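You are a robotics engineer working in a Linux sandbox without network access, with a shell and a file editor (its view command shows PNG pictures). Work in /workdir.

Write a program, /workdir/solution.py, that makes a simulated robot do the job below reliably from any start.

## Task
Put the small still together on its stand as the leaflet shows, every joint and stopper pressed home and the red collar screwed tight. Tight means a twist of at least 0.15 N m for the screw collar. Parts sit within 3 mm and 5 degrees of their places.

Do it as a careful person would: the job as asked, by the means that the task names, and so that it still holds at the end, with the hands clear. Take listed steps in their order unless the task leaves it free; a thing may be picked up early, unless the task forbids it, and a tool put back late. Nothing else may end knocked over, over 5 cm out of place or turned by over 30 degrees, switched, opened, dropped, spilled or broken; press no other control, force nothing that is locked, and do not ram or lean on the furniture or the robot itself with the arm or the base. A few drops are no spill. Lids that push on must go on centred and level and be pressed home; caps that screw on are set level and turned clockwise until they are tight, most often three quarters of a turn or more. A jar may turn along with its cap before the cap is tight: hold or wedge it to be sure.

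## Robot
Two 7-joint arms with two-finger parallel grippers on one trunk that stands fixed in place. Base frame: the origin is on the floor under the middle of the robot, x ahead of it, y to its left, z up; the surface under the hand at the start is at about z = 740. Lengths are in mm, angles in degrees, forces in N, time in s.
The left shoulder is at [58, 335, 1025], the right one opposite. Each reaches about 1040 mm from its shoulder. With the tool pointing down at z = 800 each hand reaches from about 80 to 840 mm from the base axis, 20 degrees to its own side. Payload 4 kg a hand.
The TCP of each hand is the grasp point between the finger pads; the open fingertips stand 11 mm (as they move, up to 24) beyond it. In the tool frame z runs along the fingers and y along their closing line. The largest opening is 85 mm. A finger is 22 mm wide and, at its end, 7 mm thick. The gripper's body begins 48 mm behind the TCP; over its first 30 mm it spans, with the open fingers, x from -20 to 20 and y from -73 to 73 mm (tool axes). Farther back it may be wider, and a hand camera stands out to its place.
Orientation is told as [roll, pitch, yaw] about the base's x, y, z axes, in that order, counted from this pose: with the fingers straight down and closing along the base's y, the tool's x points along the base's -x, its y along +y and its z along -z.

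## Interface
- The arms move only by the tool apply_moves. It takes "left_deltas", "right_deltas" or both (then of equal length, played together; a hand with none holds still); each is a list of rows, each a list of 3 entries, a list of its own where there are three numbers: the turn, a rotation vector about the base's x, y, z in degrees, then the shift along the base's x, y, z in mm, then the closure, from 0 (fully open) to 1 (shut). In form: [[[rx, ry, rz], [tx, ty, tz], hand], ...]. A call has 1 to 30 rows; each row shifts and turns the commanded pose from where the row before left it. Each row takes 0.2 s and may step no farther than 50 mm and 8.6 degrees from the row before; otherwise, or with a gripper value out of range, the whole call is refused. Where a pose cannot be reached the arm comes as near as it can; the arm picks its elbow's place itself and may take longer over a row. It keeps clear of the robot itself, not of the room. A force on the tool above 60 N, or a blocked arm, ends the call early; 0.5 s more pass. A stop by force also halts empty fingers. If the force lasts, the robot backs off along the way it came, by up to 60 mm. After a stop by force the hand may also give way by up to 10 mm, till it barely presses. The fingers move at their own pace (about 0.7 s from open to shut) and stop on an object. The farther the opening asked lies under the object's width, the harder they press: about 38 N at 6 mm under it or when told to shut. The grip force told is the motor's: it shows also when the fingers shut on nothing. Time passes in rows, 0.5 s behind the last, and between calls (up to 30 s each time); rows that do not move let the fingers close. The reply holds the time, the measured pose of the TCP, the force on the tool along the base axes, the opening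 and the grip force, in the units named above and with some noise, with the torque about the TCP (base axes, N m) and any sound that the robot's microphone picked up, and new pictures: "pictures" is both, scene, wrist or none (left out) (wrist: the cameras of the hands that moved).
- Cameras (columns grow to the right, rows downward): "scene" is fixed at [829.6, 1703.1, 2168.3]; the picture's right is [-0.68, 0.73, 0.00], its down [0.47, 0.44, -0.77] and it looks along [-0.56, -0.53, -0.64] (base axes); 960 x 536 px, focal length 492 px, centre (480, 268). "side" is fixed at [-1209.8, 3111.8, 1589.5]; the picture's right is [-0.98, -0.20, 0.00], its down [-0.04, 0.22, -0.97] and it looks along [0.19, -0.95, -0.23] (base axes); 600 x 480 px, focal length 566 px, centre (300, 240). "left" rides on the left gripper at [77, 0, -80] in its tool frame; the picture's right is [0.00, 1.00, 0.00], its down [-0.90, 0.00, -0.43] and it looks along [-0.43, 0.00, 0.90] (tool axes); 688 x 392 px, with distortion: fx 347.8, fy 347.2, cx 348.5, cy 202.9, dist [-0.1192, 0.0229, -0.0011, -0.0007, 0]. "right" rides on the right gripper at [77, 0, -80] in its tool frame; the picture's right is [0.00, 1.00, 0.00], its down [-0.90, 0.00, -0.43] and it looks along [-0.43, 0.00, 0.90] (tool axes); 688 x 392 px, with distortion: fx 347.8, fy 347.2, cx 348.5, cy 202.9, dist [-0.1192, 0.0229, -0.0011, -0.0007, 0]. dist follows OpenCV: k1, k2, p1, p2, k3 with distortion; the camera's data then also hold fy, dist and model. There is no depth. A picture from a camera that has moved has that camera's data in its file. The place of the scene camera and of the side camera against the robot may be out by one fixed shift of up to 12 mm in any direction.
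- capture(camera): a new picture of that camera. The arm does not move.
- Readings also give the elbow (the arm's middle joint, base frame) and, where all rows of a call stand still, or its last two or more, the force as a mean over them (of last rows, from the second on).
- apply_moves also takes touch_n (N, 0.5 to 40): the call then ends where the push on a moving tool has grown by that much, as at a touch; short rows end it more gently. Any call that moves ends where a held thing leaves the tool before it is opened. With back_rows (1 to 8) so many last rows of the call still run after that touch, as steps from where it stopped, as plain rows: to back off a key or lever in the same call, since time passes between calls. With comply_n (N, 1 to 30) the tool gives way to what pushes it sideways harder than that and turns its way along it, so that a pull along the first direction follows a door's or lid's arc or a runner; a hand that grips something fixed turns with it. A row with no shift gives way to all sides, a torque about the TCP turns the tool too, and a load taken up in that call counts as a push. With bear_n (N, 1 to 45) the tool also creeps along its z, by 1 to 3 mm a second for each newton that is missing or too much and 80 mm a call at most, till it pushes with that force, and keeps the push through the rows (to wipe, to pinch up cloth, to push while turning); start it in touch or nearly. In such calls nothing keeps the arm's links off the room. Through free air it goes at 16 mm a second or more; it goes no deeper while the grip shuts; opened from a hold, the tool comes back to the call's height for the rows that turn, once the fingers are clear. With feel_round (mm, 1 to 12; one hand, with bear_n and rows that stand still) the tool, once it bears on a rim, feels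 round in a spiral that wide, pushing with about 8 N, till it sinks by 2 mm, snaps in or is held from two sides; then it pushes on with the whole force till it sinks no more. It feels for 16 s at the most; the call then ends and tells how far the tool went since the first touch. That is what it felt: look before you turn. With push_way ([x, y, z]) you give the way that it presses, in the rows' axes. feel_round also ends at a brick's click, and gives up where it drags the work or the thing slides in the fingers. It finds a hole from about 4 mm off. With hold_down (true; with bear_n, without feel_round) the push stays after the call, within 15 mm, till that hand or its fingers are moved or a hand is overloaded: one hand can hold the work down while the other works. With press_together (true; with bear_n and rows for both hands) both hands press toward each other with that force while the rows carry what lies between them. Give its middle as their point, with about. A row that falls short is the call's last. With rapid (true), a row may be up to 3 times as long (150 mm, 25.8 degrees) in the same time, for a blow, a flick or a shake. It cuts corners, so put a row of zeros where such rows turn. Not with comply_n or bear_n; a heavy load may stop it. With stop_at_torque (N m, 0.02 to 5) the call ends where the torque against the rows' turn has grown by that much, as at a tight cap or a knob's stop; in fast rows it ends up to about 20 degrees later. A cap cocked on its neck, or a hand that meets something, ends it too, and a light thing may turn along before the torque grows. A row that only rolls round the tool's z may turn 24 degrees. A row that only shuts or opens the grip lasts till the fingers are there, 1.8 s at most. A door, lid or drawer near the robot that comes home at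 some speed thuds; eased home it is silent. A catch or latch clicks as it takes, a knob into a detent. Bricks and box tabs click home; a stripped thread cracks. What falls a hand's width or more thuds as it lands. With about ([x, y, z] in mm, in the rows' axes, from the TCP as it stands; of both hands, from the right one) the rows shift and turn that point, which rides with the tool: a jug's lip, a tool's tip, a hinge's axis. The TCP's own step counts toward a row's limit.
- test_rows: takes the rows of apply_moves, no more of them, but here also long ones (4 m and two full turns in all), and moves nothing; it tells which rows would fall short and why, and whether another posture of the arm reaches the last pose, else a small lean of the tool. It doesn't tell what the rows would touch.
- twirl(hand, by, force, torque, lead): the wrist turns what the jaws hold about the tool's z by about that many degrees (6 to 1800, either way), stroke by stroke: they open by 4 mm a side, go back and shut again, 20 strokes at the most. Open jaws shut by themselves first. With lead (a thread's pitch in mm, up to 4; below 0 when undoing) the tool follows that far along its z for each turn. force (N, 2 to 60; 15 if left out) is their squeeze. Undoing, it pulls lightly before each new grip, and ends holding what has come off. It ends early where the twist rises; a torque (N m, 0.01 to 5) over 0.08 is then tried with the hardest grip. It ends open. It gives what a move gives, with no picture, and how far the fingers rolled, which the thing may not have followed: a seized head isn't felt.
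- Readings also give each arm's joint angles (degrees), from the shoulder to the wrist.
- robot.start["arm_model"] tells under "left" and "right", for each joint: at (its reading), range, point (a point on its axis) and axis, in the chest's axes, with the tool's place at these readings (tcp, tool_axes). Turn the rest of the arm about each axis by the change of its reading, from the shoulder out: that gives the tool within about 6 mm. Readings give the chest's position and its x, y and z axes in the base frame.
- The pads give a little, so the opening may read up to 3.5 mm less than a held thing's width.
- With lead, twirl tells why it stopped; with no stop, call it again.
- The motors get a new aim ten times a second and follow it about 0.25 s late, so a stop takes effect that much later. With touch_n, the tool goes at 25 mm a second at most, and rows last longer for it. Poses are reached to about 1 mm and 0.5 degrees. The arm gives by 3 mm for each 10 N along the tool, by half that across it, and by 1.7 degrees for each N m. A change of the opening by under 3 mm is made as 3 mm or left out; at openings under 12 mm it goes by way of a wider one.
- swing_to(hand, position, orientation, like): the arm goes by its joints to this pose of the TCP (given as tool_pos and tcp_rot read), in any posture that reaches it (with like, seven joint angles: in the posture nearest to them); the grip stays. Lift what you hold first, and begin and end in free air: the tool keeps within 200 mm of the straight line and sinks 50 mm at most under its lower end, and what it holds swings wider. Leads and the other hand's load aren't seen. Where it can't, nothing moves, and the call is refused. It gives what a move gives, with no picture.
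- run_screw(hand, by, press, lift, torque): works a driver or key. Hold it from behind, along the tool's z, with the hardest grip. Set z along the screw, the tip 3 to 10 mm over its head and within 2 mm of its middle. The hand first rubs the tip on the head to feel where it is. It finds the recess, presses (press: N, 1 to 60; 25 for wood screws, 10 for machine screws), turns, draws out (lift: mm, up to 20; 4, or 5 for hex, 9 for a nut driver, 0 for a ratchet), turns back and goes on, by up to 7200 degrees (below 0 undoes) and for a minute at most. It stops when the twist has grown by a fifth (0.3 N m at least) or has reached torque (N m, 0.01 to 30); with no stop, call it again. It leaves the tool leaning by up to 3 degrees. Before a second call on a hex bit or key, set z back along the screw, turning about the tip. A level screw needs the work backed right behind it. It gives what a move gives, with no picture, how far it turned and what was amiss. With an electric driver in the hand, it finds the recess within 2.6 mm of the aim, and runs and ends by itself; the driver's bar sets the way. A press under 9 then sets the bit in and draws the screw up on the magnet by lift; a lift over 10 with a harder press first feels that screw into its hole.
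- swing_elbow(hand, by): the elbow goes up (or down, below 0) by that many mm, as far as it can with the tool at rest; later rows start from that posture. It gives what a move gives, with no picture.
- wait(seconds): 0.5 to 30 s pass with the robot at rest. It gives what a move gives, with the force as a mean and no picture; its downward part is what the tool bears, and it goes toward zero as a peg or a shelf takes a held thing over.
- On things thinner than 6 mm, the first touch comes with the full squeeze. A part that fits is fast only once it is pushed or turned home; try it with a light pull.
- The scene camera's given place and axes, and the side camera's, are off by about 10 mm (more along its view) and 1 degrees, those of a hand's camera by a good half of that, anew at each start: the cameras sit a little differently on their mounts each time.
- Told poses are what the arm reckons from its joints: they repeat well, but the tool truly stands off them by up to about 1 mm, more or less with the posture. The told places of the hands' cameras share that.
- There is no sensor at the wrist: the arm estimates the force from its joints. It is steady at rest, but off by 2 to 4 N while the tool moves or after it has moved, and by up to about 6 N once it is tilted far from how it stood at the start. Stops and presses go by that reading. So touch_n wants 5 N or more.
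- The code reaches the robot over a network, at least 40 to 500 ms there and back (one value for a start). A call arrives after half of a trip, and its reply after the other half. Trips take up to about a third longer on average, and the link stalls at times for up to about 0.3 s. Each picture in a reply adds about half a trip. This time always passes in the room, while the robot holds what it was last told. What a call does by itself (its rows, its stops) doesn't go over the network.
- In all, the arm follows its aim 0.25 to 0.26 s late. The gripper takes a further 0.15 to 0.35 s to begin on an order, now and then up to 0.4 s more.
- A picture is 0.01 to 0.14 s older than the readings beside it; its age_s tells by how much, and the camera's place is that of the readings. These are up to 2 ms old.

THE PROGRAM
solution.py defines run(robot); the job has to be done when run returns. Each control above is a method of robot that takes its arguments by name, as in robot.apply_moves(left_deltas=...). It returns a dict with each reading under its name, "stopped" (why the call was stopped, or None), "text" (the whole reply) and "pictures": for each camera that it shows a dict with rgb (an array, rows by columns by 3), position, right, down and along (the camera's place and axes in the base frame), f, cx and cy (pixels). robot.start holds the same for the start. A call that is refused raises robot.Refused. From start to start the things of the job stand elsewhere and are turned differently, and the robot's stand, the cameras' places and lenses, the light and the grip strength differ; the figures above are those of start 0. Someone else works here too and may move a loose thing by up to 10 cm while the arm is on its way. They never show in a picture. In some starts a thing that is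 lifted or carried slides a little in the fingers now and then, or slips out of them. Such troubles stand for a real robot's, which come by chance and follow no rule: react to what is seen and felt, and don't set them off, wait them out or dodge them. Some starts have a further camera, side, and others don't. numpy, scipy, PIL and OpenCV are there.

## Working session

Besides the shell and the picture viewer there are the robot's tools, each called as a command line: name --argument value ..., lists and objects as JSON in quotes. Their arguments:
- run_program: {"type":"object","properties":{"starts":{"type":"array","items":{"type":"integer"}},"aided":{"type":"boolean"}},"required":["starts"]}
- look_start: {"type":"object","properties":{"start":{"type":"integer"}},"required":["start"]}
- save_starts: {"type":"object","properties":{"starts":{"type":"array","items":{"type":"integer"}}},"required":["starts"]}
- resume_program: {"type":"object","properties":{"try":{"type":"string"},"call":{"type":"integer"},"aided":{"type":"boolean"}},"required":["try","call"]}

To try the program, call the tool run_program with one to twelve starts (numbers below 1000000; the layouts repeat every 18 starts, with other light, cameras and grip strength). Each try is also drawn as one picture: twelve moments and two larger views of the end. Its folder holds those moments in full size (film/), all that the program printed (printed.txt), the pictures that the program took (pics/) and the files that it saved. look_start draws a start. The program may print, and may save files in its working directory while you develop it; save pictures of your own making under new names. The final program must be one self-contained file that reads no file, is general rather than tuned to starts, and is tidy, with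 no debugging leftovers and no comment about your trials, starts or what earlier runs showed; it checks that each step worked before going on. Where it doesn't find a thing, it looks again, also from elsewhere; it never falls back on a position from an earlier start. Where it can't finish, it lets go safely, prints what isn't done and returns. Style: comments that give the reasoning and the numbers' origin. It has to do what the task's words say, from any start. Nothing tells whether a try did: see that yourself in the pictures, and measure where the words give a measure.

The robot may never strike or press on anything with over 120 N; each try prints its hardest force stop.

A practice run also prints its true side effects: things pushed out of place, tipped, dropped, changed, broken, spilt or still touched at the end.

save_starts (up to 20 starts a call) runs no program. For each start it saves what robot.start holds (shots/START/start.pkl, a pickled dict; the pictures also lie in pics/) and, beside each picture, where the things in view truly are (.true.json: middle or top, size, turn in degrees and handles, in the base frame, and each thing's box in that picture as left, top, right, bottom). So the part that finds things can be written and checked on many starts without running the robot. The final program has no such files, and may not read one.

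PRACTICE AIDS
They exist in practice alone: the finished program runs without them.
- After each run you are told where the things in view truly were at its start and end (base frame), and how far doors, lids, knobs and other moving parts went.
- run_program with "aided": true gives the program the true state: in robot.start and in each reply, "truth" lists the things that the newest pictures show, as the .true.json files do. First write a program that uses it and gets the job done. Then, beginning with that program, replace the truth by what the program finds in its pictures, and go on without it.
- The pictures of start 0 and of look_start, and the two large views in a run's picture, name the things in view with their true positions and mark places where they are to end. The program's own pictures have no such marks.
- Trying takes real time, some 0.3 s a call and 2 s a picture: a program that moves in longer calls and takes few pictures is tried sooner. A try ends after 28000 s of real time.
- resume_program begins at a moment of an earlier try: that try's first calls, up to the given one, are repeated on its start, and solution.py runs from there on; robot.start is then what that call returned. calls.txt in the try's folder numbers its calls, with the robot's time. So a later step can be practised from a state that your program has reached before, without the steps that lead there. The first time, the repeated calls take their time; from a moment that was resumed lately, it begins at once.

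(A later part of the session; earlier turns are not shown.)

run_program --starts '[37,38,39,40,41,43,45,46,50,51,52,53]' --aided true

```text
start 37: the program ran to its end; ended at 2432 s after 1131 calls; force stops 0; side effects: none; picture: runs/016_start37/film.png
truly, at the start (base frame, mm): heating block middle [613.0, 579.0, 760.0], turned -149.0 degrees; boiling flask middle [480.0, 345.0, 781.0], turned 82.0 degrees; copper gauze roll middle [681.0, 293.0, 788.0], turned -92.0 degrees; lagging sleeve middle [465.0, 196.0, 772.0], turned -40.0 degrees; cork mat middle [520.0, -166.0, 744.0], turned -37.0 degrees; cooling block middle [505.0, -28.0, 759.0], turned 15.0 degrees; graduated receiver middle [703.0, -63.0, 774.0], turned -144.0 degrees; sealing bush middle [629.0, -227.0, 773.0], turned -92.0 degrees; stem thermometer middle [626.0, -327.0, 796.0], turned -92.0 degrees; fractionating column middle [806.0, 400.0, 755.0], turned -77.0 degrees; vent adaptor middle [756.0, -171.0, 751.0], turned -137.0 degrees; coil condenser middle [657.0, -456.0, 753.0], turned -118.0 degrees; drying tube middle [526.0, -372.0, 751.0], turned 16.0 degrees; vent plug middle [533.0, -190.0, 757.0], turned -109.0 degrees; still bridge middle [465.0, 497.0, 752.0], turned 16.0 degrees; screw collar middle [627.0, -277.0, 777.0], turned -92.0 degrees
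truly, at the end (base frame, mm): heating block middle [595.0, 122.0, 782.0], turned -149.0 degrees; boiling flask middle [595.0, 121.0, 817.0], turned 80.0 degrees; lagging sleeve middle [596.0, 120.0, 897.0], turned -33.0 degrees; cork mat middle [595.0, 2.0, 766.0], turned -38.0 degrees; cooling block middle [595.0, 2.0, 789.0], turned 15.0 degrees; graduated receiver middle [595.0, 1.0, 818.0], turned 156.0 degrees; stem thermometer middle [595.0, 119.0, 1055.0], turned -32.0 degrees; fractionating column middle [595.0, 120.0, 913.0], turned 87.0 degrees; vent adaptor middle [596.0, -20.0, 861.0], turned -88.0 degrees; coil condenser middle [602.0, 1.0, 926.0], turned -86.0 degrees; drying tube middle [597.0, -44.0, 907.0], turned -101.0 degrees; vent plug middle [597.0, -45.0, 943.0], turned -88.0 degrees; still bridge middle [595.0, 59.0, 1000.0], turned -90.0 degrees; screw collar middle [595.0, 119.0, 1041.0], turned -115.0 degrees; joint stopper middle [595.0, -1.0, 1017.0], turned 171.0 degrees
The still is built.
cpu 163 calls 1129 fitted 17

start 38: the program ran to its end; ended at 2743 s after 1375 calls; force stops 0; side effects: none; picture: runs/016_start38/film.png
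truly, at the start (base frame, mm): heating block middle [354.0, 195.0, 760.0], turned 7.0 degrees; boiling flask middle [722.0, 237.0, 781.0], turned -114.0 degrees; copper gauze roll middle [625.0, 314.0, 788.0], turned -85.0 degrees; lagging sleeve middle [492.0, 446.0, 772.0], turned 140.0 degrees; cork mat middle [415.0, -121.0, 744.0], turned 146.0 degrees; cooling block middle [439.0, -2.0, 759.0], turned 50.0 degrees; graduated receiver middle [834.0, -290.0, 774.0], turned 176.0 degrees; sealing bush middle [632.0, -274.0, 773.0], turned -93.0 degrees; stem thermometer middle [627.0, -374.0, 796.0], turned -93.0 degrees; fractionating column middle [542.0, 324.0, 755.0], turned 81.0 degrees; vent adaptor middle [652.0, -73.0, 751.0], turned 145.0 degrees; coil condenser middle [386.0, -281.0, 753.0], turned -104.0 degrees; drying tube middle [562.0, -389.0, 751.0], turned -71.0 degrees; vent plug middle [612.0, 30.0, 749.0], turned -17.0 degrees; still bridge middle [332.0, 314.0, 752.0], turned -169.0 degrees; screw collar middle [630.0, -324.0, 777.0], turned -93.0 degrees
truly, at the end (base frame, mm): heating block middle [545.0, 72.0, 782.0], turned 5.0 degrees; boiling flask middle [545.0, 71.0, 817.0], turned -113.0 degrees; copper gauze roll middle [546.0, 70.0, 910.0], turned -96.0 degrees; lagging sleeve middle [547.0, 71.0, 897.0], turned 138.0 degrees; cork mat middle [545.0, -47.0, 766.0], turned 146.0 degrees; cooling block middle [545.0, -48.0, 789.0], turned 52.0 degrees; graduated receiver middle [545.0, -48.0, 818.0], turned -90.0 degrees; sealing bush middle [545.0, 70.0, 1041.0], turned -94.0 degrees; stem thermometer middle [545.0, 71.0, 1055.0], turned -96.0 degrees; fractionating column middle [545.0, 71.0, 913.0], turned -135.0 degrees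; vent adaptor middle [543.0, -70.0, 861.0], turned -96.0 degrees; coil condenser middle [552.0, -50.0, 926.0], turned -95.0 degrees; drying tube middle [541.0, -94.0, 907.0], turned -83.0 degrees; vent plug middle [541.0, -94.0, 944.0], turned 56.0 degrees; still bridge middle [545.0, 11.0, 1000.0], turned -90.0 degrees; screw collar middle [545.0, 70.0, 1041.0], turned -149.0 degrees
The still is built.
cpu 171 calls 1369 fitted 17

start 39: the program ran to its end; ended at 1802 s after 771 calls; force stops 0; side effects: st condenser is still touched; picture: runs/016_start39/film.png
truly, at the start (base frame, mm): heating block middle [458.0, 127.0, 760.0], turned 80.0 degrees; boiling flask middle [488.0, 244.0, 781.0], turned 95.0 degrees; copper gauze roll middle [655.0, 257.0, 788.0], turned -90.0 degrees; lagging sleeve middle [583.0, 105.0, 772.0], turned -85.0 degrees; cork mat middle [782.0, -580.0, 744.0], turned 11.0 degrees; cooling block middle [449.0, -508.0, 759.0], turned -69.0 degrees; graduated receiver middle [573.0, -423.0, 774.0], turned -127.0 degrees; sealing bush middle [650.0, -376.0, 773.0], turned -94.0 degrees; stem thermometer middle [643.0, -476.0, 796.0], turned -94.0 degrees; fractionating column middle [712.0, 420.0, 755.0], turned -23.0 degrees; vent adaptor middle [618.0, -578.0, 751.0], turned 65.0 degrees; coil condenser middle [384.0, -161.0, 753.0], turned 100.0 degrees; drying tube middle [614.0, -155.0, 751.0], turned -112.0 degrees; vent plug middle [581.0, -329.0, 749.0], turned -66.0 degrees; still bridge middle [802.0, 232.0, 752.0], turned -107.0 degrees; screw collar middle [646.0, -426.0, 777.0], turned -94.0 degrees
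truly, at the end (base frame, mm): heating block middle [545.0, -27.0, 782.0], turned 80.0 degrees; boiling flask middle [545.0, -27.0, 817.0], turned 94.0 degrees; copper gauze roll middle [546.0, -28.0, 910.0], turned -76.0 degrees; lagging sleeve middle [545.0, -28.0, 897.0], turned -87.0 degrees; cork mat middle [545.0, -147.0, 766.0], turned 16.0 degrees; cooling block middle [523.0, -255.0, 761.0], turned -40.0 degrees; graduated receiver middle [970.0, -468.0, 756.0], turned 13.0 degrees; stem thermometer middle [628.0, -485.0, 796.0], turned -77.0 degrees; fractionating column middle [545.0, -27.0, 913.0], turned 105.0 degrees; vent adaptor middle [964.0, -423.0, 775.0], turned 109.0 degrees; coil condenser middle [344.0, -380.0, 1082.0], turned 18.0 degrees; drying tube middle [607.0, -191.0, 751.0], turned -176.0 degrees; vent plug middle [554.0, -340.0, 749.0], turned 24.0 degrees; still bridge middle [802.0, 232.0, 752.0], turned -107.0 degrees; screw collar middle [619.0, -435.0, 777.0], turned -78.0 degrees; joint stopper middle [710.0, 7.0, 751.0], turned 149.0 degrees
Stopped, since no way was found to take the drying tube. Not done: drying tube, bridge, plug, bush, stopper, collar, thermometer.
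cpu 145 calls 770 fitted 10

start 40: the program ran to its end; ended at 1871 s after 893 calls; force stops 0; side effects: none; picture: runs/016_start40/film.png
truly, at the start (base frame, mm): heating block middle [387.0, 31.0, 760.0], turned -122.0 degrees; boiling flask middle [465.0, 537.0, 781.0], turned -180.0 degrees; copper gauze roll middle [677.0, 380.0, 788.0], turned -92.0 degrees; lagging sleeve middle [678.0, 571.0, 772.0], turned 132.0 degrees; cork mat middle [486.0, -349.0, 744.0], turned 73.0 degrees; cooling block middle [695.0, 11.0, 759.0], turned 13.0 degrees; graduated receiver middle [687.0, -419.0, 774.0], turned -130.0 degrees; sealing bush middle [627.0, -206.0, 773.0], turned -92.0 degrees; stem thermometer middle [624.0, -306.0, 796.0], turned -92.0 degrees; fractionating column middle [526.0, 460.0, 755.0], turned -177.0 degrees; vent adaptor middle [668.0, 119.0, 751.0], turned -137.0 degrees; coil condenser middle [733.0, -194.0, 794.0], turned 133.0 degrees; drying tube middle [531.0, -216.0, 751.0], turned 4.0 degrees; vent plug middle [617.0, 41.0, 749.0], turned 137.0 degrees; still bridge middle [409.0, 164.0, 752.0], turned 167.0 degrees; screw collar middle [625.0, -256.0, 777.0], turned -92.0 degrees
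truly, at the end (base frame, mm): heating block middle [545.0, 122.0, 782.0], turned -123.0 degrees; boiling flask middle [546.0, 122.0, 817.0], turned -180.0 degrees; lagging sleeve middle [546.0, 120.0, 897.0], turned 134.0 degrees; cork mat middle [545.0, 2.0, 766.0], turned 75.0 degrees; cooling block middle [545.0, 3.0, 789.0], turned 16.0 degrees; graduated receiver middle [545.0, 2.0, 818.0], turned 5.0 degrees; sealing bush middle [546.0, 120.0, 1041.0], turned -93.0 degrees; stem thermometer middle [546.0, 120.0, 1055.0], turned -92.0 degrees; fractionating column middle [546.0, 121.0, 913.0], turned 89.0 degrees; vent adaptor middle [547.0, -19.0, 861.0], turned -87.0 degrees; coil condenser middle [552.0, 2.0, 926.0], turned -84.0 degrees; drying tube middle [548.0, -43.0, 907.0], turned -100.0 degrees; vent plug middle [548.0, -44.0, 943.0], turned -87.0 degrees; still bridge middle [545.0, 60.0, 1000.0], turned -90.0 degrees; screw collar middle [546.0, 120.0, 1041.0], turned -159.0 degrees; joint stopper middle [545.0, 0.0, 1017.0], turned -169.0 degrees
The still is built.
cpu 139 calls 891 fitted 17

start 41: the program ran to its end; ended at 2032 s after 936 calls; force stops 0; side effects: none; picture: runs/016_start41/film.png
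truly, at the start (base frame, mm): heating block middle [499.0, 104.0, 760.0], turned 22.0 degrees; boiling flask middle [594.0, 300.0, 781.0], turned -49.0 degrees; copper gauze roll middle [678.0, 458.0, 788.0], turned -84.0 degrees; lagging sleeve middle [509.0, 448.0, 772.0], turned 71.0 degrees; cork mat middle [491.0, -172.0, 744.0], turned -115.0 degrees; cooling block middle [480.0, -41.0, 759.0], turned 12.0 degrees; graduated receiver middle [582.0, -369.0, 774.0], turned -56.0 degrees; sealing bush middle [698.0, -226.0, 773.0], turned -87.0 degrees; stem thermometer middle [704.0, -326.0, 796.0], turned -87.0 degrees; fractionating column middle [733.0, 160.0, 755.0], turned -107.0 degrees; vent adaptor middle [870.0, -281.0, 751.0], turned 94.0 degrees; coil condenser middle [620.0, -95.0, 754.0], turned 121.0 degrees; drying tube middle [704.0, -429.0, 751.0], turned 106.0 degrees; vent plug middle [642.0, -378.0, 749.0], turned -109.0 degrees; still bridge middle [655.0, 166.0, 777.0], turned -89.0 degrees; screw collar middle [701.0, -276.0, 777.0], turned -87.0 degrees
truly, at the end (base frame, mm): heating block middle [595.0, 122.0, 782.0], turned 23.0 degrees; boiling flask middle [595.0, 122.0, 817.0], turned -46.0 degrees; copper gauze roll middle [595.0, 120.0, 910.0], turned -84.0 degrees; lagging sleeve middle [595.0, 120.0, 897.0], turned 73.0 degrees; cork mat middle [595.0, 3.0, 766.0], turned -117.0 degrees; cooling block middle [595.0, 2.0, 789.0], turned 18.0 degrees; graduated receiver middle [595.0, 2.0, 818.0], turned 6.0 degrees; stem thermometer middle [596.0, 120.0, 1055.0], turned -86.0 degrees; fractionating column middle [595.0, 121.0, 913.0], turned 91.0 degrees; vent adaptor middle [596.0, -20.0, 861.0], turned -87.0 degrees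; coil condenser middle [602.0, 1.0, 926.0], turned -85.0 degrees; drying tube middle [598.0, -44.0, 907.0], turned -103.0 degrees; vent plug middle [598.0, -45.0, 943.0], turned -110.0 degrees; still bridge middle [595.0, 60.0, 1000.0], turned -90.0 degrees; screw collar middle [595.0, 120.0, 1041.0], turned -121.0 degrees; joint stopper middle [595.0, 0.0, 1017.0], turned -113.0 degrees
The still is built.
cpu 109 calls 935 fitted 17

start 43: the program ran to its end; ended at 2042 s after 986 calls; force stops 0; side effects: none; picture: runs/016_start43/film.png
truly, at the start (base frame, mm): heating block middle [739.0, 146.0, 760.0], turned 57.0 degrees; boiling flask middle [568.0, 511.0, 781.0], turned 12.0 degrees; copper gauze roll middle [747.0, 431.0, 788.0], turned -98.0 degrees; lagging sleeve middle [517.0, 146.0, 772.0], turned -7.0 degrees; cork mat middle [412.0, -215.0, 744.0], turned 58.0 degrees; cooling block middle [439.0, -378.0, 759.0], turned -12.0 degrees; graduated receiver middle [582.0, -161.0, 774.0], turned 36.0 degrees; sealing bush middle [672.0, -249.0, 773.0], turned -93.0 degrees; stem thermometer middle [667.0, -348.0, 796.0], turned -93.0 degrees; fractionating column middle [597.0, 350.0, 755.0], turned -138.0 degrees; vent adaptor middle [513.0, -79.0, 751.0], turned 85.0 degrees; coil condenser middle [881.0, -243.0, 753.0], turned -124.0 degrees; drying tube middle [499.0, -349.0, 751.0], turned 45.0 degrees; vent plug middle [512.0, -11.0, 749.0], turned -19.0 degrees; still bridge middle [727.0, -3.0, 752.0], turned -105.0 degrees; screw collar middle [669.0, -298.0, 777.0], turned -93.0 degrees
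truly, at the end (base frame, mm): heating block middle [595.0, 122.0, 782.0], turned 57.0 degrees; boiling flask middle [595.0, 121.0, 817.0], turned 11.0 degrees; copper gauze roll middle [597.0, 120.0, 910.0], turned -83.0 degrees; lagging sleeve middle [596.0, 120.0, 897.0], turned -9.0 degrees; cork mat middle [595.0, 2.0, 766.0], turned 60.0 degrees; cooling block middle [595.0, 2.0, 789.0], turned -10.0 degrees; graduated receiver middle [595.0, 2.0, 818.0], turned 127.0 degrees; stem thermometer middle [595.0, 120.0, 1057.0], turned -94.0 degrees; fractionating column middle [595.0, 121.0, 913.0], turned 90.0 degrees; vent adaptor middle [597.0, -20.0, 861.0], turned -87.0 degrees; coil condenser middle [602.0, 1.0, 926.0], turned -85.0 degrees; drying tube middle [598.0, -44.0, 907.0], turned 180.0 degrees; vent plug middle [598.0, -44.0, 943.0], turned -99.0 degrees; still bridge middle [595.0, 60.0, 1000.0], turned -90.0 degrees; screw collar middle [595.0, 120.0, 1042.0], turned 139.0 degrees; joint stopper middle [595.0, 0.0, 1017.0], turned -88.0 degrees
The still is built.
cpu 133 calls 985 fitted 17

start 45: the program ran to its end; ended at 1969 s after 1082 calls; force stops 0; side effects: none; picture: runs/016_start45/film.png
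truly, at the start (base frame, mm): heating block middle [468.0, 146.0, 760.0], turned -39.0 degrees; boiling flask middle [554.0, 156.0, 781.0], turned 75.0 degrees; copper gauze roll middle [725.0, 324.0, 788.0], turned -94.0 degrees; lagging sleeve middle [668.0, 466.0, 772.0], turned -169.0 degrees; cork mat middle [545.0, -301.0, 744.0], turned 98.0 degrees; cooling block middle [451.0, -47.0, 759.0], turned 42.0 degrees; graduated receiver middle [431.0, -290.0, 774.0], turned -69.0 degrees; sealing bush middle [669.0, -332.0, 773.0], turned -90.0 degrees; stem thermometer middle [669.0, -432.0, 796.0], turned -90.0 degrees; fractionating column middle [426.0, 328.0, 755.0], turned 8.0 degrees; vent adaptor middle [647.0, -149.0, 770.0], turned -125.0 degrees; coil condenser middle [764.0, -130.0, 753.0], turned 6.0 degrees; drying tube middle [496.0, -297.0, 751.0], turned -111.0 degrees; vent plug middle [509.0, -15.0, 749.0], turned -101.0 degrees; still bridge middle [718.0, 63.0, 752.0], turned 1.0 degrees; screw collar middle [669.0, -382.0, 777.0], turned -90.0 degrees
truly, at the end (base frame, mm): heating block middle [595.0, 22.0, 782.0], turned -41.0 degrees; boiling flask middle [595.0, 21.0, 818.0], turned 77.0 degrees; lagging sleeve middle [593.0, 17.0, 897.0], turned -169.0 degrees; cork mat middle [595.0, -98.0, 766.0], turned 99.0 degrees; cooling block middle [595.0, -97.0, 789.0], turned 43.0 degrees; graduated receiver middle [595.0, -99.0, 819.0], turned -73.0 degrees; fractionating column middle [594.0, 17.0, 913.0], turned -159.0 degrees; vent adaptor middle [594.0, -123.0, 861.0], turned -94.0 degrees; coil condenser middle [602.0, -107.0, 926.0], turned -92.0 degrees; drying tube middle [592.0, -150.0, 905.0], turned -104.0 degrees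; still bridge middle [582.0, -46.0, 998.0], turned -101.0 degrees
Stopped, since the plug wasn't found. Not done: plug, bush, stopper, collar, thermometer.
cpu 162 calls 1079 fitted 12

start 46: the program ran to its end; ended at 1980 s after 872 calls; force stops 0; side effects: none; picture: runs/016_start46/film.png
truly, at the start (base frame, mm): heating block middle [438.0, 26.0, 760.0], turned -103.0 degrees; boiling flask middle [663.0, -51.0, 781.0], turned -174.0 degrees; copper gauze roll middle [716.0, 336.0, 788.0], turned -93.0 degrees; lagging sleeve middle [439.0, 120.0, 772.0], turned 65.0 degrees; cork mat middle [803.0, -362.0, 744.0], turned 35.0 degrees; cooling block middle [395.0, -92.0, 759.0], turned -163.0 degrees; graduated receiver middle [460.0, -487.0, 774.0], turned 169.0 degrees; sealing bush middle [589.0, -279.0, 773.0], turned -82.0 degrees; stem thermometer middle [603.0, -378.0, 796.0], turned -82.0 degrees; fractionating column middle [670.0, 477.0, 755.0], turned -167.0 degrees; vent adaptor middle [742.0, -245.0, 760.0], turned 76.0 degrees; coil condenser middle [421.0, -209.0, 753.0], turned 97.0 degrees; drying tube middle [476.0, -437.0, 751.0], turned -5.0 degrees; vent plug middle [675.0, -477.0, 749.0], turned 74.0 degrees; still bridge middle [625.0, 165.0, 752.0], turned -41.0 degrees; screw collar middle [596.0, -329.0, 777.0], turned -82.0 degrees
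truly, at the end (base frame, mm): heating block middle [545.0, 72.0, 782.0], turned -103.0 degrees; boiling flask middle [545.0, 71.0, 817.0], turned -174.0 degrees; copper gauze roll middle [546.0, 70.0, 910.0], turned -73.0 degrees; lagging sleeve middle [545.0, 70.0, 897.0], turned 64.0 degrees; cork mat middle [545.0, -48.0, 766.0], turned 33.0 degrees; cooling block middle [545.0, -47.0, 789.0], turned -162.0 degrees; graduated receiver middle [545.0, -48.0, 818.0], turned 171.0 degrees; stem thermometer middle [546.0, 70.0, 1055.0], turned -84.0 degrees; fractionating column middle [545.0, 71.0, 913.0], turned 60.0 degrees; vent adaptor middle [545.0, -70.0, 861.0], turned -90.0 degrees; coil condenser middle [552.0, -49.0, 926.0], turned -89.0 degrees; drying tube middle [545.0, -94.0, 907.0], turned -106.0 degrees; still bridge middle [545.0, 10.0, 1000.0], turned -90.0 degrees; screw collar middle [545.0, 70.0, 1041.0], turned -149.0 degrees
The still is built.
cpu 140 calls 872 fitted 17

start 50: the program ran to its end; ended at 983 s after 518 calls; force stops 0; side effects: none; picture: runs/016_start50/film.png
truly, at the start (base frame, mm): heating block middle [508.0, 126.0, 760.0], turned 119.0 degrees; boiling flask middle [413.0, 256.0, 781.0], turned -100.0 degrees; copper gauze roll middle [655.0, 257.0, 788.0], turned -90.0 degrees; lagging sleeve middle [845.0, 177.0, 772.0], turned -141.0 degrees; cork mat middle [763.0, -379.0, 744.0], turned -1.0 degrees; cooling block middle [374.0, -337.0, 759.0], turned 136.0 degrees; graduated receiver middle [503.0, -535.0, 774.0], turned 107.0 degrees; sealing bush middle [610.0, -342.0, 773.0], turned -85.0 degrees; stem thermometer middle [619.0, -441.0, 796.0], turned -85.0 degrees;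 fractionating column middle [708.0, 264.0, 755.0], turned 84.0 degrees; vent adaptor middle [663.0, -15.0, 751.0], turned 97.0 degrees; coil condenser middle [437.0, -177.0, 753.0], turned 48.0 degrees; drying tube middle [568.0, -311.0, 751.0], turned -74.0 degrees; vent plug middle [669.0, -113.0, 749.0], turned -132.0 degrees; still bridge middle [594.0, 383.0, 752.0], turned -121.0 degrees; screw collar middle [615.0, -391.0, 777.0], turned -85.0 degrees
truly, at the end (base frame, mm): heating block middle [537.0, -49.0, 787.0], turned 125.0 degrees; boiling flask middle [357.0, -23.0, 781.0], turned 110.0 degrees; copper gauze roll middle [655.0, 257.0, 788.0], turned -90.0 degrees; lagging sleeve middle [845.0, 177.0, 772.0], turned -141.0 degrees; cork mat middle [545.0, -148.0, 766.0], turned -1.0 degrees; cooling block middle [374.0, -337.0, 759.0], turned 136.0 degrees; graduated receiver middle [503.0, -535.0, 774.0], turned 107.0 degrees; stem thermometer middle [619.0, -441.0, 796.0], turned -85.0 degrees; fractionating column middle [708.0, 264.0, 755.0], turned 84.0 degrees; vent adaptor middle [663.0, -15.0, 751.0], turned 97.0 degrees; coil condenser middle [437.0, -177.0, 753.0], turned 48.0 degrees; drying tube middle [568.0, -311.0, 751.0], turned -74.0 degrees; still bridge middle [594.0, 383.0, 752.0], turned -121.0 degrees; screw collar middle [615.0, -391.0, 777.0], turned -85.0 degrees; long glassware rack middle [655.0, 202.0, 753.0], turned -90.0 degrees
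Stopped, since the flask and its seat can't be made out. Not done: flask, cooling block, column, receiver, gauze, adaptor, sleeve, condenser, drying tube, bridge, plug, bush, stopper, collar, thermometer.
cpu 73 calls 512 fitted 2

start 51: the program ran to its end; ended at 2299 s after 979 calls; force stops 0; side effects: none; picture: runs/016_start51/film.png
truly, at the start (base frame, mm): heating block middle [405.0, 356.0, 760.0], turned 74.0 degrees; boiling flask middle [733.0, 7.0, 781.0], turned 82.0 degrees; copper gauze roll middle [705.0, 307.0, 788.0], turned -90.0 degrees; lagging sleeve middle [791.0, 212.0, 772.0], turned -176.0 degrees; cork mat middle [416.0, -111.0, 744.0], turned -118.0 degrees; cooling block middle [439.0, -509.0, 759.0], turned 57.0 degrees; graduated receiver middle [696.0, -147.0, 774.0], turned -121.0 degrees; sealing bush middle [664.0, -318.0, 773.0], turned -92.0 degrees; stem thermometer middle [660.0, -418.0, 796.0], turned -92.0 degrees; fractionating column middle [531.0, 123.0, 755.0], turned -170.0 degrees; vent adaptor middle [436.0, -361.0, 751.0], turned -75.0 degrees; coil condenser middle [771.0, -83.0, 753.0], turned -57.0 degrees; drying tube middle [559.0, -245.0, 751.0], turned -168.0 degrees; vent plug middle [792.0, -317.0, 749.0], turned 172.0 degrees; still bridge middle [537.0, 288.0, 752.0], turned 166.0 degrees; screw collar middle [662.0, -368.0, 777.0], turned -92.0 degrees
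truly, at the end (base frame, mm): heating block middle [595.0, 22.0, 782.0], turned 75.0 degrees; boiling flask middle [595.0, 21.0, 817.0], turned 82.0 degrees; lagging sleeve middle [595.0, 20.0, 897.0], turned -178.0 degrees; cork mat middle [595.0, -98.0, 766.0], turned -118.0 degrees; cooling block middle [595.0, -97.0, 789.0], turned 60.0 degrees; graduated receiver middle [595.0, -98.0, 818.0], turned -60.0 degrees; stem thermometer middle [595.0, 19.0, 1055.0], turned -93.0 degrees; fractionating column middle [595.0, 21.0, 913.0], turned -76.0 degrees; vent adaptor middle [595.0, -120.0, 861.0], turned -90.0 degrees; coil condenser middle [602.0, -99.0, 926.0], turned -89.0 degrees; drying tube middle [595.0, -144.0, 907.0], turned -106.0 degrees; vent plug middle [595.0, -144.0, 943.0], turned -116.0 degrees; still bridge middle [595.0, -40.0, 1000.0], turned -90.0 degrees; screw collar middle [595.0, 19.0, 1041.0], turned -178.0 degrees; joint stopper middle [595.0, -100.0, 1017.0], turned 140.0 degrees
The still is built.
cpu 121 calls 975 fitted 17

start 52: the program ran to its end; ended at 2881 s after 1439 calls; force stops 0; side effects: none; picture: runs/016_start52/film.png
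truly, at the start (base frame, mm): heating block middle [383.0, 205.0, 760.0], turned -155.0 degrees; boiling flask middle [593.0, 389.0, 781.0], turned 94.0 degrees; copper gauze roll middle [735.0, 476.0, 788.0], turned -82.0 degrees; lagging sleeve middle [501.0, 236.0, 772.0], turned -28.0 degrees; cork mat middle [370.0, -82.0, 744.0], turned -179.0 degrees; cooling block middle [707.0, 43.0, 759.0], turned -111.0 degrees; graduated receiver middle [460.0, 62.0, 774.0], turned -171.0 degrees; sealing bush middle [670.0, -221.0, 773.0], turned -90.0 degrees; stem thermometer middle [671.0, -321.0, 796.0], turned -90.0 degrees; fractionating column middle [657.0, 263.0, 755.0], turned 114.0 degrees; vent adaptor middle [532.0, -283.0, 751.0], turned 127.0 degrees; coil condenser middle [803.0, -131.0, 765.0], turned 13.0 degrees; drying tube middle [809.0, -189.0, 751.0], turned -97.0 degrees; vent plug middle [662.0, -381.0, 749.0], turned 163.0 degrees; still bridge middle [717.0, 165.0, 752.0], turned 54.0 degrees; screw collar middle [670.0, -271.0, 777.0], turned -90.0 degrees
truly, at the end (base frame, mm): heating block middle [595.0, 172.0, 782.0], turned -152.0 degrees; boiling flask middle [595.0, 171.0, 817.0], turned 93.0 degrees; copper gauze roll middle [594.0, 169.0, 910.0], turned -92.0 degrees; lagging sleeve middle [595.0, 169.0, 897.0], turned -29.0 degrees; cork mat middle [595.0, 52.0, 766.0], turned -179.0 degrees; cooling block middle [595.0, 52.0, 789.0], turned -110.0 degrees; graduated receiver middle [595.0, 52.0, 818.0], turned -80.0 degrees; stem thermometer middle [458.0, -260.0, 747.0], turned -90.0 degrees; fractionating column middle [595.0, 170.0, 913.0], turned -121.0 degrees; vent adaptor middle [595.0, 30.0, 861.0], turned -89.0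 degrees; coil condenser middle [602.0, 50.0, 926.0], turned -90.0 degrees; drying tube middle [596.0, 6.0, 907.0], turned -109.0 degrees; still bridge middle [595.0, 109.0, 1000.0], turned -90.0 degrees; screw collar middle [595.0, 169.0, 1044.0], turned 95.0 degrees; wide glassware rack middle [705.0, -221.0, 753.0], turned -90.0 degrees
Stopped, since the thermometer doesn't go onto its seat. Not done: thermometer.
cpu 233 calls 1437 fitted 16

start 53: the program ran to its end; ended at 2517 s after 1091 calls; force stops 0; side effects: none; picture: runs/016_start53/film.png
truly, at the start (base frame, mm): heating block middle [658.0, 494.0, 760.0], turned -119.0 degrees; boiling flask middle [540.0, 362.0, 781.0], turned -87.0 degrees; copper gauze roll middle [754.0, 446.0, 788.0], turned -88.0 degrees; lagging sleeve middle [925.0, 481.0, 772.0], turned 152.0 degrees; cork mat middle [775.0, 56.0, 744.0], turned -107.0 degrees; cooling block middle [477.0, 20.0, 759.0], turned -178.0 degrees; graduated receiver middle [876.0, -380.0, 774.0], turned -154.0 degrees; sealing bush middle [722.0, -174.0, 773.0], turned -89.0 degrees; fractionating column middle [621.0, 289.0, 755.0], turned 25.0 degrees; vent adaptor middle [498.0, -279.0, 751.0], turned 66.0 degrees; coil condenser middle [721.0, -382.0, 753.0], turned -100.0 degrees; drying tube middle [568.0, -331.0, 751.0], turned -91.0 degrees; vent plug middle [754.0, 138.0, 749.0], turned -37.0 degrees; still bridge middle [769.0, 380.0, 777.0], turned -6.0 degrees; screw collar middle [723.0, -224.0, 777.0], turned -89.0 degrees; joint stopper middle [687.0, -43.0, 751.0], turned -120.0 degrees
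truly, at the end (base frame, mm): heating block middle [645.0, 172.0, 782.0], turned -119.0 degrees; boiling flask middle [645.0, 171.0, 817.0], turned -88.0 degrees; copper gauze roll middle [646.0, 169.0, 910.0], turned -73.0 degrees; lagging sleeve middle [646.0, 170.0, 897.0], turned 152.0 degrees; cork mat middle [645.0, 53.0, 766.0], turned -107.0 degrees; cooling block middle [645.0, 52.0, 789.0], turned -178.0 degrees; graduated receiver middle [646.0, 52.0, 818.0], turned -61.0 degrees; stem thermometer middle [646.0, 169.0, 1055.0], turned -44.0 degrees; fractionating column middle [645.0, 170.0, 913.0], turned -151.0 degrees; vent adaptor middle [646.0, 30.0, 861.0], turned -88.0 degrees; coil condenser middle [653.0, 51.0, 926.0], turned -88.0 degrees; drying tube middle [647.0, 6.0, 907.0], turned -91.0 degrees; still bridge middle [645.0, 110.0, 1000.0], turned -90.0 degrees; screw collar middle [645.0, 169.0, 1041.0], turned -107.0 degrees
The still is built.
cpu 135 calls 1090 fitted 17
```

```bash
cd /workdir; cp -r src tmp/src_016; for d in runs/016*; do echo "== $d"; grep '!!\|refused\|Traceback\|aside' $d/say.txt | cut -c1-130; done
```

```text
== runs/016_start37
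66 aside gauze left 3.09 [341.9 78 746.7] @151
125 aside plug right 2.40 [409.7 -285.6 748.7] @289
236 !! the cooling block isn't where it was @510
627 !! the drying tube isn't home @1295
688 !! the bridge isn't where it was @1427
764 !! no hand can get over that part of the still @1579
765 !! no hand can get over that part of the still @1579
827  refused swing_to it found no way there; nothing moved
933 !! the stopper isn't where it was @1902
946  refused swing_to it found no way there; nothing moved
== runs/016_start38
335  refused swing_to it found no way there; nothing moved
336  refused swing_to it found no way there; nothing moved
336  refused swing_to it found no way there; nothing moved
338  refused swing_to it found no way there; nothing moved
539 !! the drying tube isn't where it was @1072
665 !! the bridge isn't where it was @1334
866 !! the plug doesn't go onto its seat @1699
867  refused swing_to it found no way there; nothing moved
1231 !! the thermometer doesn't go onto its seat @2462
1267 !! the thermometer isn't where it was @2532
1278  refused swing_to it found no way there; nothing moved
1301 !! the thermometer and its seat can't be made out @2604
1335 !! the thermometer isn't where it was @2670
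== runs/016_start39
358  refused swing_to it found no way there; nothing moved
518 !! the drying tube isn't where it was @1152
587 !! the drying tube wasn't found @1338
654 !! the hand met something on its way to the drying tube @1496
722 !! the hand met something on its way to the drying tube @1667
768 !! no way was found to take the drying tube @1789
== runs/016_start40
310  refused swing_to it found no way there; nothing moved
547 !! the bridge isn't where it was @1094
560  refused swing_to it found no way there; nothing moved
== runs/016_start41
109 !! the cork mat isn't where it was @238
374  refused swing_to it found no way there; nothing moved
674 !! the fingers didn't get hold of the bush @1360
747 !! the stopper isn't where it was @1514
== runs/016_start43
580 !! the drying tube isn't where it was @1129
759  refused swing_to it found no way there; nothing moved
== runs/016_start45
216 !! the column slipped out of the fingers @397
617 !! the bridge isn't where it was @1172
750  refused swing_to it found no way there; nothing moved
750  refused swing_to it found no way there; nothing moved
753  refused swing_to it found no way there; nothing moved
865 !! the plug doesn't go onto its seat @1553
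979 !! the plug didn't stay in its place @1771
1014 !! the plug wasn't found @1840
1046 !! the plug wasn't found @1902
1078 !! the plug wasn't found @1963
== runs/016_start46
543 !! the plug slipped out of the fingers @1174
735 !! the collar isn't where it was @1565
== runs/016_start50
71 !! the heating block isn't where it was @150
135 !! the heating block isn't home @269
144  refused swing_to it found no way there; nothing moved
145  refused swing_to it found no way there; nothing moved
145  refused swing_to it found no way there; nothing moved
146  refused swing_to it found no way there; nothing moved
165 !! the heating block isn't home @324
172  refused swing_to it found no way there; nothing moved
174  refused swing_to it found no way there; nothing moved
303 !! the flask and its seat can't be made out @553
335 !! the flask isn't where it was @615
397 !! the flask and its seat can't be made out @746
439 !! the flask and its seat can't be made out @826
491 !! the flask and its seat can't be made out @941
== runs/016_start51
325 !! the adaptor isn't where it was @734
369  refused swing_to it found no way there; nothing moved
487  refused swing_to it found no way there; nothing moved
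576  refused swing_to it found no way there; nothing moved
680  refused swing_to it found no way there; nothing moved
== runs/016_start52
483 !! the condenser isn't where it was @997
681 !! the plug isn't where it was @1434
735  refused swing_to it found no way there; nothing moved
826 !! the stopper isn't where it was @1711
1085 !! the thermometer doesn't go onto its seat @2272
1128 !! the thermometer isn't where it was @2361
1251 !! the thermometer doesn't go onto its seat @2558
1289 !! the thermometer isn't where it was @2635
1300  refused swing_to it found no way there; nothing moved
1411 !! the thermometer doesn't go onto its seat @2819
== runs/016_start53
69 aside plug left 1.25 [465.6 470.3 748.7] @169
781 !! the stopper slipped out of the fingers @1684
848 !! the stopper isn't where it was @1856
986  refused swing_to it found no way there; nothing moved
```

```bash
cd /workdir && for n in 37 38 40 41 43 46 51 52 53; do echo "== $n"; grep 'tower\|twirl\|collar' runs/016_start$n/say.txt | cut -c1-150 | sed 's/the twist at the wrist rose to the torque asked for/TQ/; s/the commanded pose is now the measured one//'; done
```

```text
== 37
468  tower 0.44 -28.23 0.31 err[-0.7 -0.9 0.9] t0
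489  tower 0.37 -90.95 0.55 err[-1.1 0.1 1.4] t0
670  tower 0.37 -90.09 4.80 err[-1.3 0.1 -1.5] t5
741  tower 0.42 -87.98 4.84 err[-0.3 0.2 -1.5] t5
979 collar right True 3.47 [593.1 122.2 1037.3] 90.00 tilts 30.00 30.00 @1994
1046  collar 0.74 [0.1 0 0.1] err[-0.4 -0.7 0 ] t0
1050  twirl [0.4 0.5 -3 ] 450.00 4 [1.4 1.9 2.1]
1053  twirl [0.4 0.6 -5.7] 450.00 4 [1.8 0.1 1 ]
1057  twirl [0.4 0.6 -7.4] 220.00 4 TQ [3.1 0.2 -1.4]
1061  twirl [1 0.7 -6.8] 2.00 2 TQ [1.5 0.4 -0.8]
== 38
435  tower 0.44 165.38 1.07 err[-1.5 -1.1 3.8] t1
458  tower 0.42 -89.41 2.71 err[-0.2 -1.2 2.8] t1
612  tower 0.42 -87.50 3.32 err[0.1 -0.5 -1.5] t5
689  tower 0.41 -87.01 3.57 err[0.8 0.8 -2.6] t5
1014 collar right True 2.65 [546.3 72.6 1037.3] 45.00 tilts 15.00 15.00 @1975
1080  collar 0.67 [-0.4 2.1 -0.3] err[-0.3 0.8 1.4] t0
1084  twirl [-0.6 -0.9 -4.1] 450.00 3 [-0.4 1.9 -1.2]
1088  twirl [0.3 -0.2 -6.3] 450.00 4 [1.8 2.5 -1.4]
1092  twirl [0 -1.7 -7.4] 232.00 4 TQ [1.3 1.2 -0.9]
1096  twirl [0.2 0.5 -8.2] 2.00 2 TQ [1 0.1 -2 ]
== 40
393  tower 0.61 134.76 0.13 err[-1.4 -0.4 1.4] t0
413  tower 0.63 -90.94 0.47 err[-0.6 0 1.6] t0
524  tower 0.48 -90.60 1.01 err[-0.2 -0.1 -1.7] t1
595  tower 0.53 -88.19 1.09 err[1.8 -0.3 -1.4] t1
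759 collar right True 2.87 [544.9 122.6 1037.3] 45.00 tilts 15.00 15.00 @1474
823  collar 0.75 [-0.6 0.3 0 ] err[-1.3 0.5 0.2] t0
827  twirl [-1 0.2 -2.3] 450.00 3 [-0.6 -0.3 4.3]
829  twirl [0 -0.1 -5.4] 450.00 4 [-1.3 -1.3 2 ]
831  twirl [1.2 0.2 -6.7] 252.00 4 TQ [-0.4 -1.8 2 ]
835  twirl [-0.1 0.9 -7.5] 1.00 2 TQ [-1.5 -1.4 -0.2]
== 41
416  tower 0.48 -149.57 1.66 err[-0.7 1.2 2.1] t1
440  tower 0.54 -89.21 1.15 err[0.6 0.9 1.6] t1
562  tower 0.44 -88.70 1.21 err[1.4 1 -1.1] t0
589  tower 0.49 -87.40 0.97 err[1.7 -0.5 -1.8] t0
781 collar right True 3.46 [595.4 123 1037.3] 75.00 tilts 30.00 30.00 @1575
848  collar 0.68 [0.1 0.9 -0.2] err[0.5 1.6 0 ] t1
852  twirl [-0.3 -0.4 -1.6] 450.00 3 [1.4 1.7 1.6]
856  twirl [-0.3 0.2 -4.6] 450.00 4 [1.4 1.2 3 ]
860  twirl [1.5 0.8 -7 ] 241.00 4 TQ [1.3 0.5 2.9]
864  twirl [0.2 -0.1 -7.3] 2.00 2 TQ [1.1 0.6 2.5]
== 43
389  tower 0.53 -179.92 1.07 err[1 -1.1 0.5] t0
414  tower 0.58 -92.62 1.40 err[0.5 -0.5 1.4] t0
432  tower 0.57 -86.95 1.46 err[1.7 -0.7 1.7] t0
449  tower 0.58 -92.43 1.52 err[-0.1 -0.1 1.6] t0
625  tower 0.50 -89.73 1.35 err[1.5 0.3 -1.9] t3
679  tower 0.52 -88.47 1.29 err[3.3 -1 -1 ] t3
831 collar right True 3.49 [595.8 121.9 1037.3] 90.00 tilts 30.00 30.00 @1619
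886  collar 0.69 [-0.4 0.5 -0.1] err[0.8 0.2 -0.8] t0
888  twirl [0.1 0 -0.6] 63.00 2 TQ [0 0.9 2.3]
890  twirl [0.7 -0.3 -3.5] 450.00 4 [-0.4 1.9 3.6]
894  twirl [0.7 -0.2 -5 ] 292.00 5 TQ [-0.1 1.4 3.4]
896  twirl [0.6 0.3 -4.7] 53.00 2 TQ [0.9 0.3 3.2]
900  twirl [0.1 0.9 -4.8] 1.00 2 TQ [-0.1 0.1 2.6]
== 46
357  tower 0.60 -91.67 0.40 err[0.1 0.6 0.7] t0
476  tower 0.54 -89.54 2.85 err[1.5 -0.1 -2.3] t3
500  tower 0.49 -90.14 3.13 err[0.6 -0.4 -2.2] t3
717 collar right True 2.63 [545.6 72.7 1037.3] 45.00 tilts 15.00 15.00 @1523
735 inspect ['collar'] collar [654 -324 776] t0 err[0 0.4 -0.5] t0 missing [] @1565
735 !! the collar isn't where it was @1565
735 collar right True 2.62 [545.6 72.7 1037.3] 0.00 tilts 15.00 15.00 @1565
792  collar 0.65 [0.6 0.8 0 ] err[0.8 0.7 0 ] t0
796  twirl [0.3 -1.1 -2.6] 450.00 3 [-1.5 0.2 -0.8]
799  twirl [-0.2 -0.4 -5.6] 450.00 4 [-1.2 1.4 -1.5]
803  twirl [0.2 -0.5 -6.5] 216.00 4 TQ [-0.9 1.6 -0.3]
807  twirl [0.1 -0.6 -6.9] 2.00 2 TQ [-0.9 0.5 -0.3]
== 51
413  tower 0.53 -151.91 1.95 err[-1 -0.5 1.7] t1
433  tower 0.53 -88.17 1.44 err[0 -0.3 0.8] t0
564  tower 0.51 -87.72 3.81 err[-0.5 -0.4 -2.4] t5
624  tower 0.53 -87.22 4.26 err[-0.6 0.2 -3.2] t5
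828 collar right True 2.37 [595.2 22.5 1037.3] 45.00 tilts 15.00 15.00 @1839
896  collar 0.67 [0.1 0 -0.1] err[-0.1 -0.1 0.1] t1
900  twirl [-0.4 -0.1 -3 ] 450.00 3 [-0.6 -1.1 -0.3]
904  twirl [0 0.9 -5.2] 450.00 4 [-1 -0.6 0.7]
908  twirl [1.2 0.7 -7.2] 251.00 4 TQ [-1.1 0.6 0.2]
912  twirl [0.4 1 -7.2] 2.00 2 TQ [-0.5 0.7 -1.6]
== 52
365  tower 0.47 179.38 1.31 err[0.1 -0.6 1.6] t0
390  tower 0.47 -89.43 1.83 err[-0.9 -0.2 0.9] t0
573  tower 0.54 -89.63 1.35 err[-0.9 0.3 -1.5] t3
628  tower 0.36 -88.51 1.61 err[0.4 -0.5 -2.2] t3
862 collar right True 3.72 [594.5 172.1 1037.3] 90.00 tilts 30.00 30.00 @1785
932  collar 0.69 [0.3 -1 -0.1] err[0.3 -0.2 0.3] t0
935  twirl [0.6 0.9 -2.3] 450.00 4 [-0.2 -0.2 -0.3]
939  twirl [1 0.1 -2.9] 117.00 3 TQ [0.2 0.5 -0.1]
941  twirl [0.6 0.5 -2.7] 18.00 2 TQ [1.7 -1.9 -0.6]
== 53
398  tower 0.50 179.17 0.50 err[-0.6 -1.4 0.5] t1
424  tower 0.46 -89.00 0.67 err[-0.2 -0.4 1.5] t0
567  tower 0.43 -89.32 3.60 err[-0.2 -0.3 -1.6] t5
589  tower 0.48 -88.06 3.98 err[0 -0.8 -2.3] t5
942 collar right True 3.99 [644.7 171.9 1037.3] 120.00 tilts 30.00 30.00 @2061
1013  collar 0.68 [-0.1 0.2 -0.1] err[-0.4 -1.1 -0.5] t0
1017  twirl [-0.6 0.2 -3 ] 450.00 4 [-0.2 2.8 0.2]
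1021  twirl [-0.2 0.1 -5.4] 450.00 4 [-0.3 0.3 -0.5]
1025  twirl [0.6 0.1 -7.8] 232.00 4 TQ [2.3 0.2 -3.2]
1029  twirl [-0.5 -0.7 -8.6] 2.00 2 TQ [0.3 1.2 -2.7]
```

```bash
cd /workdir && awk '$1>=470' runs/016_start39/say.txt | cut -c1-220
```

```text
483  mouth 0.67 [0.2 0.5 -0.7]
483  held 0.40 [-0.1 -0.1 -0.9 -0.2 -0.2 -0.6] 0.39 [-0.2 -0.1 -0.9 -0.2 -0.3 -0.6]
483  -> 0.49 err[-1.5 0.1 0.2] t0
490  low 2.23 [-4.3 2.5 1.3]
494  note heard: snap
495  press -0.3:6 -0.5:12 -1.0:15 -2.1:19 -1.7:3 [-4.8 0.6]
497 drying tube right True 4.75 [544.3 -191.9 871 ] 75.00 tilts 15.00 75.00 @1106
505  seen 0.11 [[-0.2 0.1 0 ]] err[-1.3 1.3 -0.1] t90
518 inspect ['drying tube'] drying tube gone missing ['drying tube'] @1152
518 !! the drying tube isn't where it was @1152
565  note heard: pop, thud | stopped (right hand): the held thing left the tool; the commanded pose is now the measured one
567 inspect ['bush'] bush [798 -301 746] t90 err[149.5 74.7 -26.7] t0 missing [] @1281
578 inspect ['drying tube'] drying tube gone missing ['drying tube'] @1310
587 inspect ['plug'] plug gone missing ['drying tube', 'plug'] @1338
587 take_stock [] plug gone; bush [798 -301 746] t90 err[190.5 84.7 -26.7] t0 missing ['drying tube', 'plug'] @1338
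587 !! the drying tube wasn't found @1338
631 inspect ['bush'] bush [738 -524 747] t0 err[129.5 -137.9 -26 ] t0 missing [] @1446
631 take_stock [] drying tube [613 -154 751] t89 err[-1.3 1 -0.1] t90; plug [553 -339 749] t89 err[-1.4 0.7 -0.3] t90; bush [738 -524 747] t0 err[129.5 -137.9 -26 ] t0; stopper [709 8 750] t71 err[-1.2 1.4 -0.6] t72; col
631 drying tube right True 4.81 [544.3 -191.9 871 ] 75.00 tilts 15.00 75.00 @1446
635  seen 0.14 [[0.1 1.3 -0.3]] err[-1.1 2.3 -0.4] t90
638  seen 0.09 [[0.7 0 -0.1]] err[1.4 16 -1.2] t95
654 inspect ['drying tube'] drying tube gone missing ['drying tube'] @1496
654 !! the hand met something on its way to the drying tube @1496
700 inspect ['bush'] bush [748 -530 747] t0 err[140.3 -144.1 -26 ] t0 missing [] @1618
700 take_stock [] drying tube [610 -179 751] t89 err[-0.4 1.2 -0.1] t90; bush [748 -530 747] t0 err[140.3 -144.1 -26 ] t0 missing [] @1618
700 drying tube right True 7.07 [544.3 -191.9 871 ] 75.00 tilts 15.00 90.00 @1618
704  seen 0.23 [[1.1 -0.4 0.9]] err[0.7 0.7 0.8] t90
706  seen 0.23 [[1.2 -0.8 0.7]] err[-0.2 0.4 0.7] t91
722 inspect ['drying tube'] drying tube gone missing ['drying tube'] @1667
722 !! the hand met something on its way to the drying tube @1667
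768 inspect ['bush'] bush [740 -526 747] t0 err[132.2 -140.3 -26 ] t0 missing [] @1789
768 take_stock [] drying tube [606 -190 751] t89 err[-0.9 0.8 -0.1] t90; bush [740 -526 747] t0 err[132.2 -140.3 -26 ] t0 missing [] @1789
768 !! no way was found to take the drying tube @1789
```

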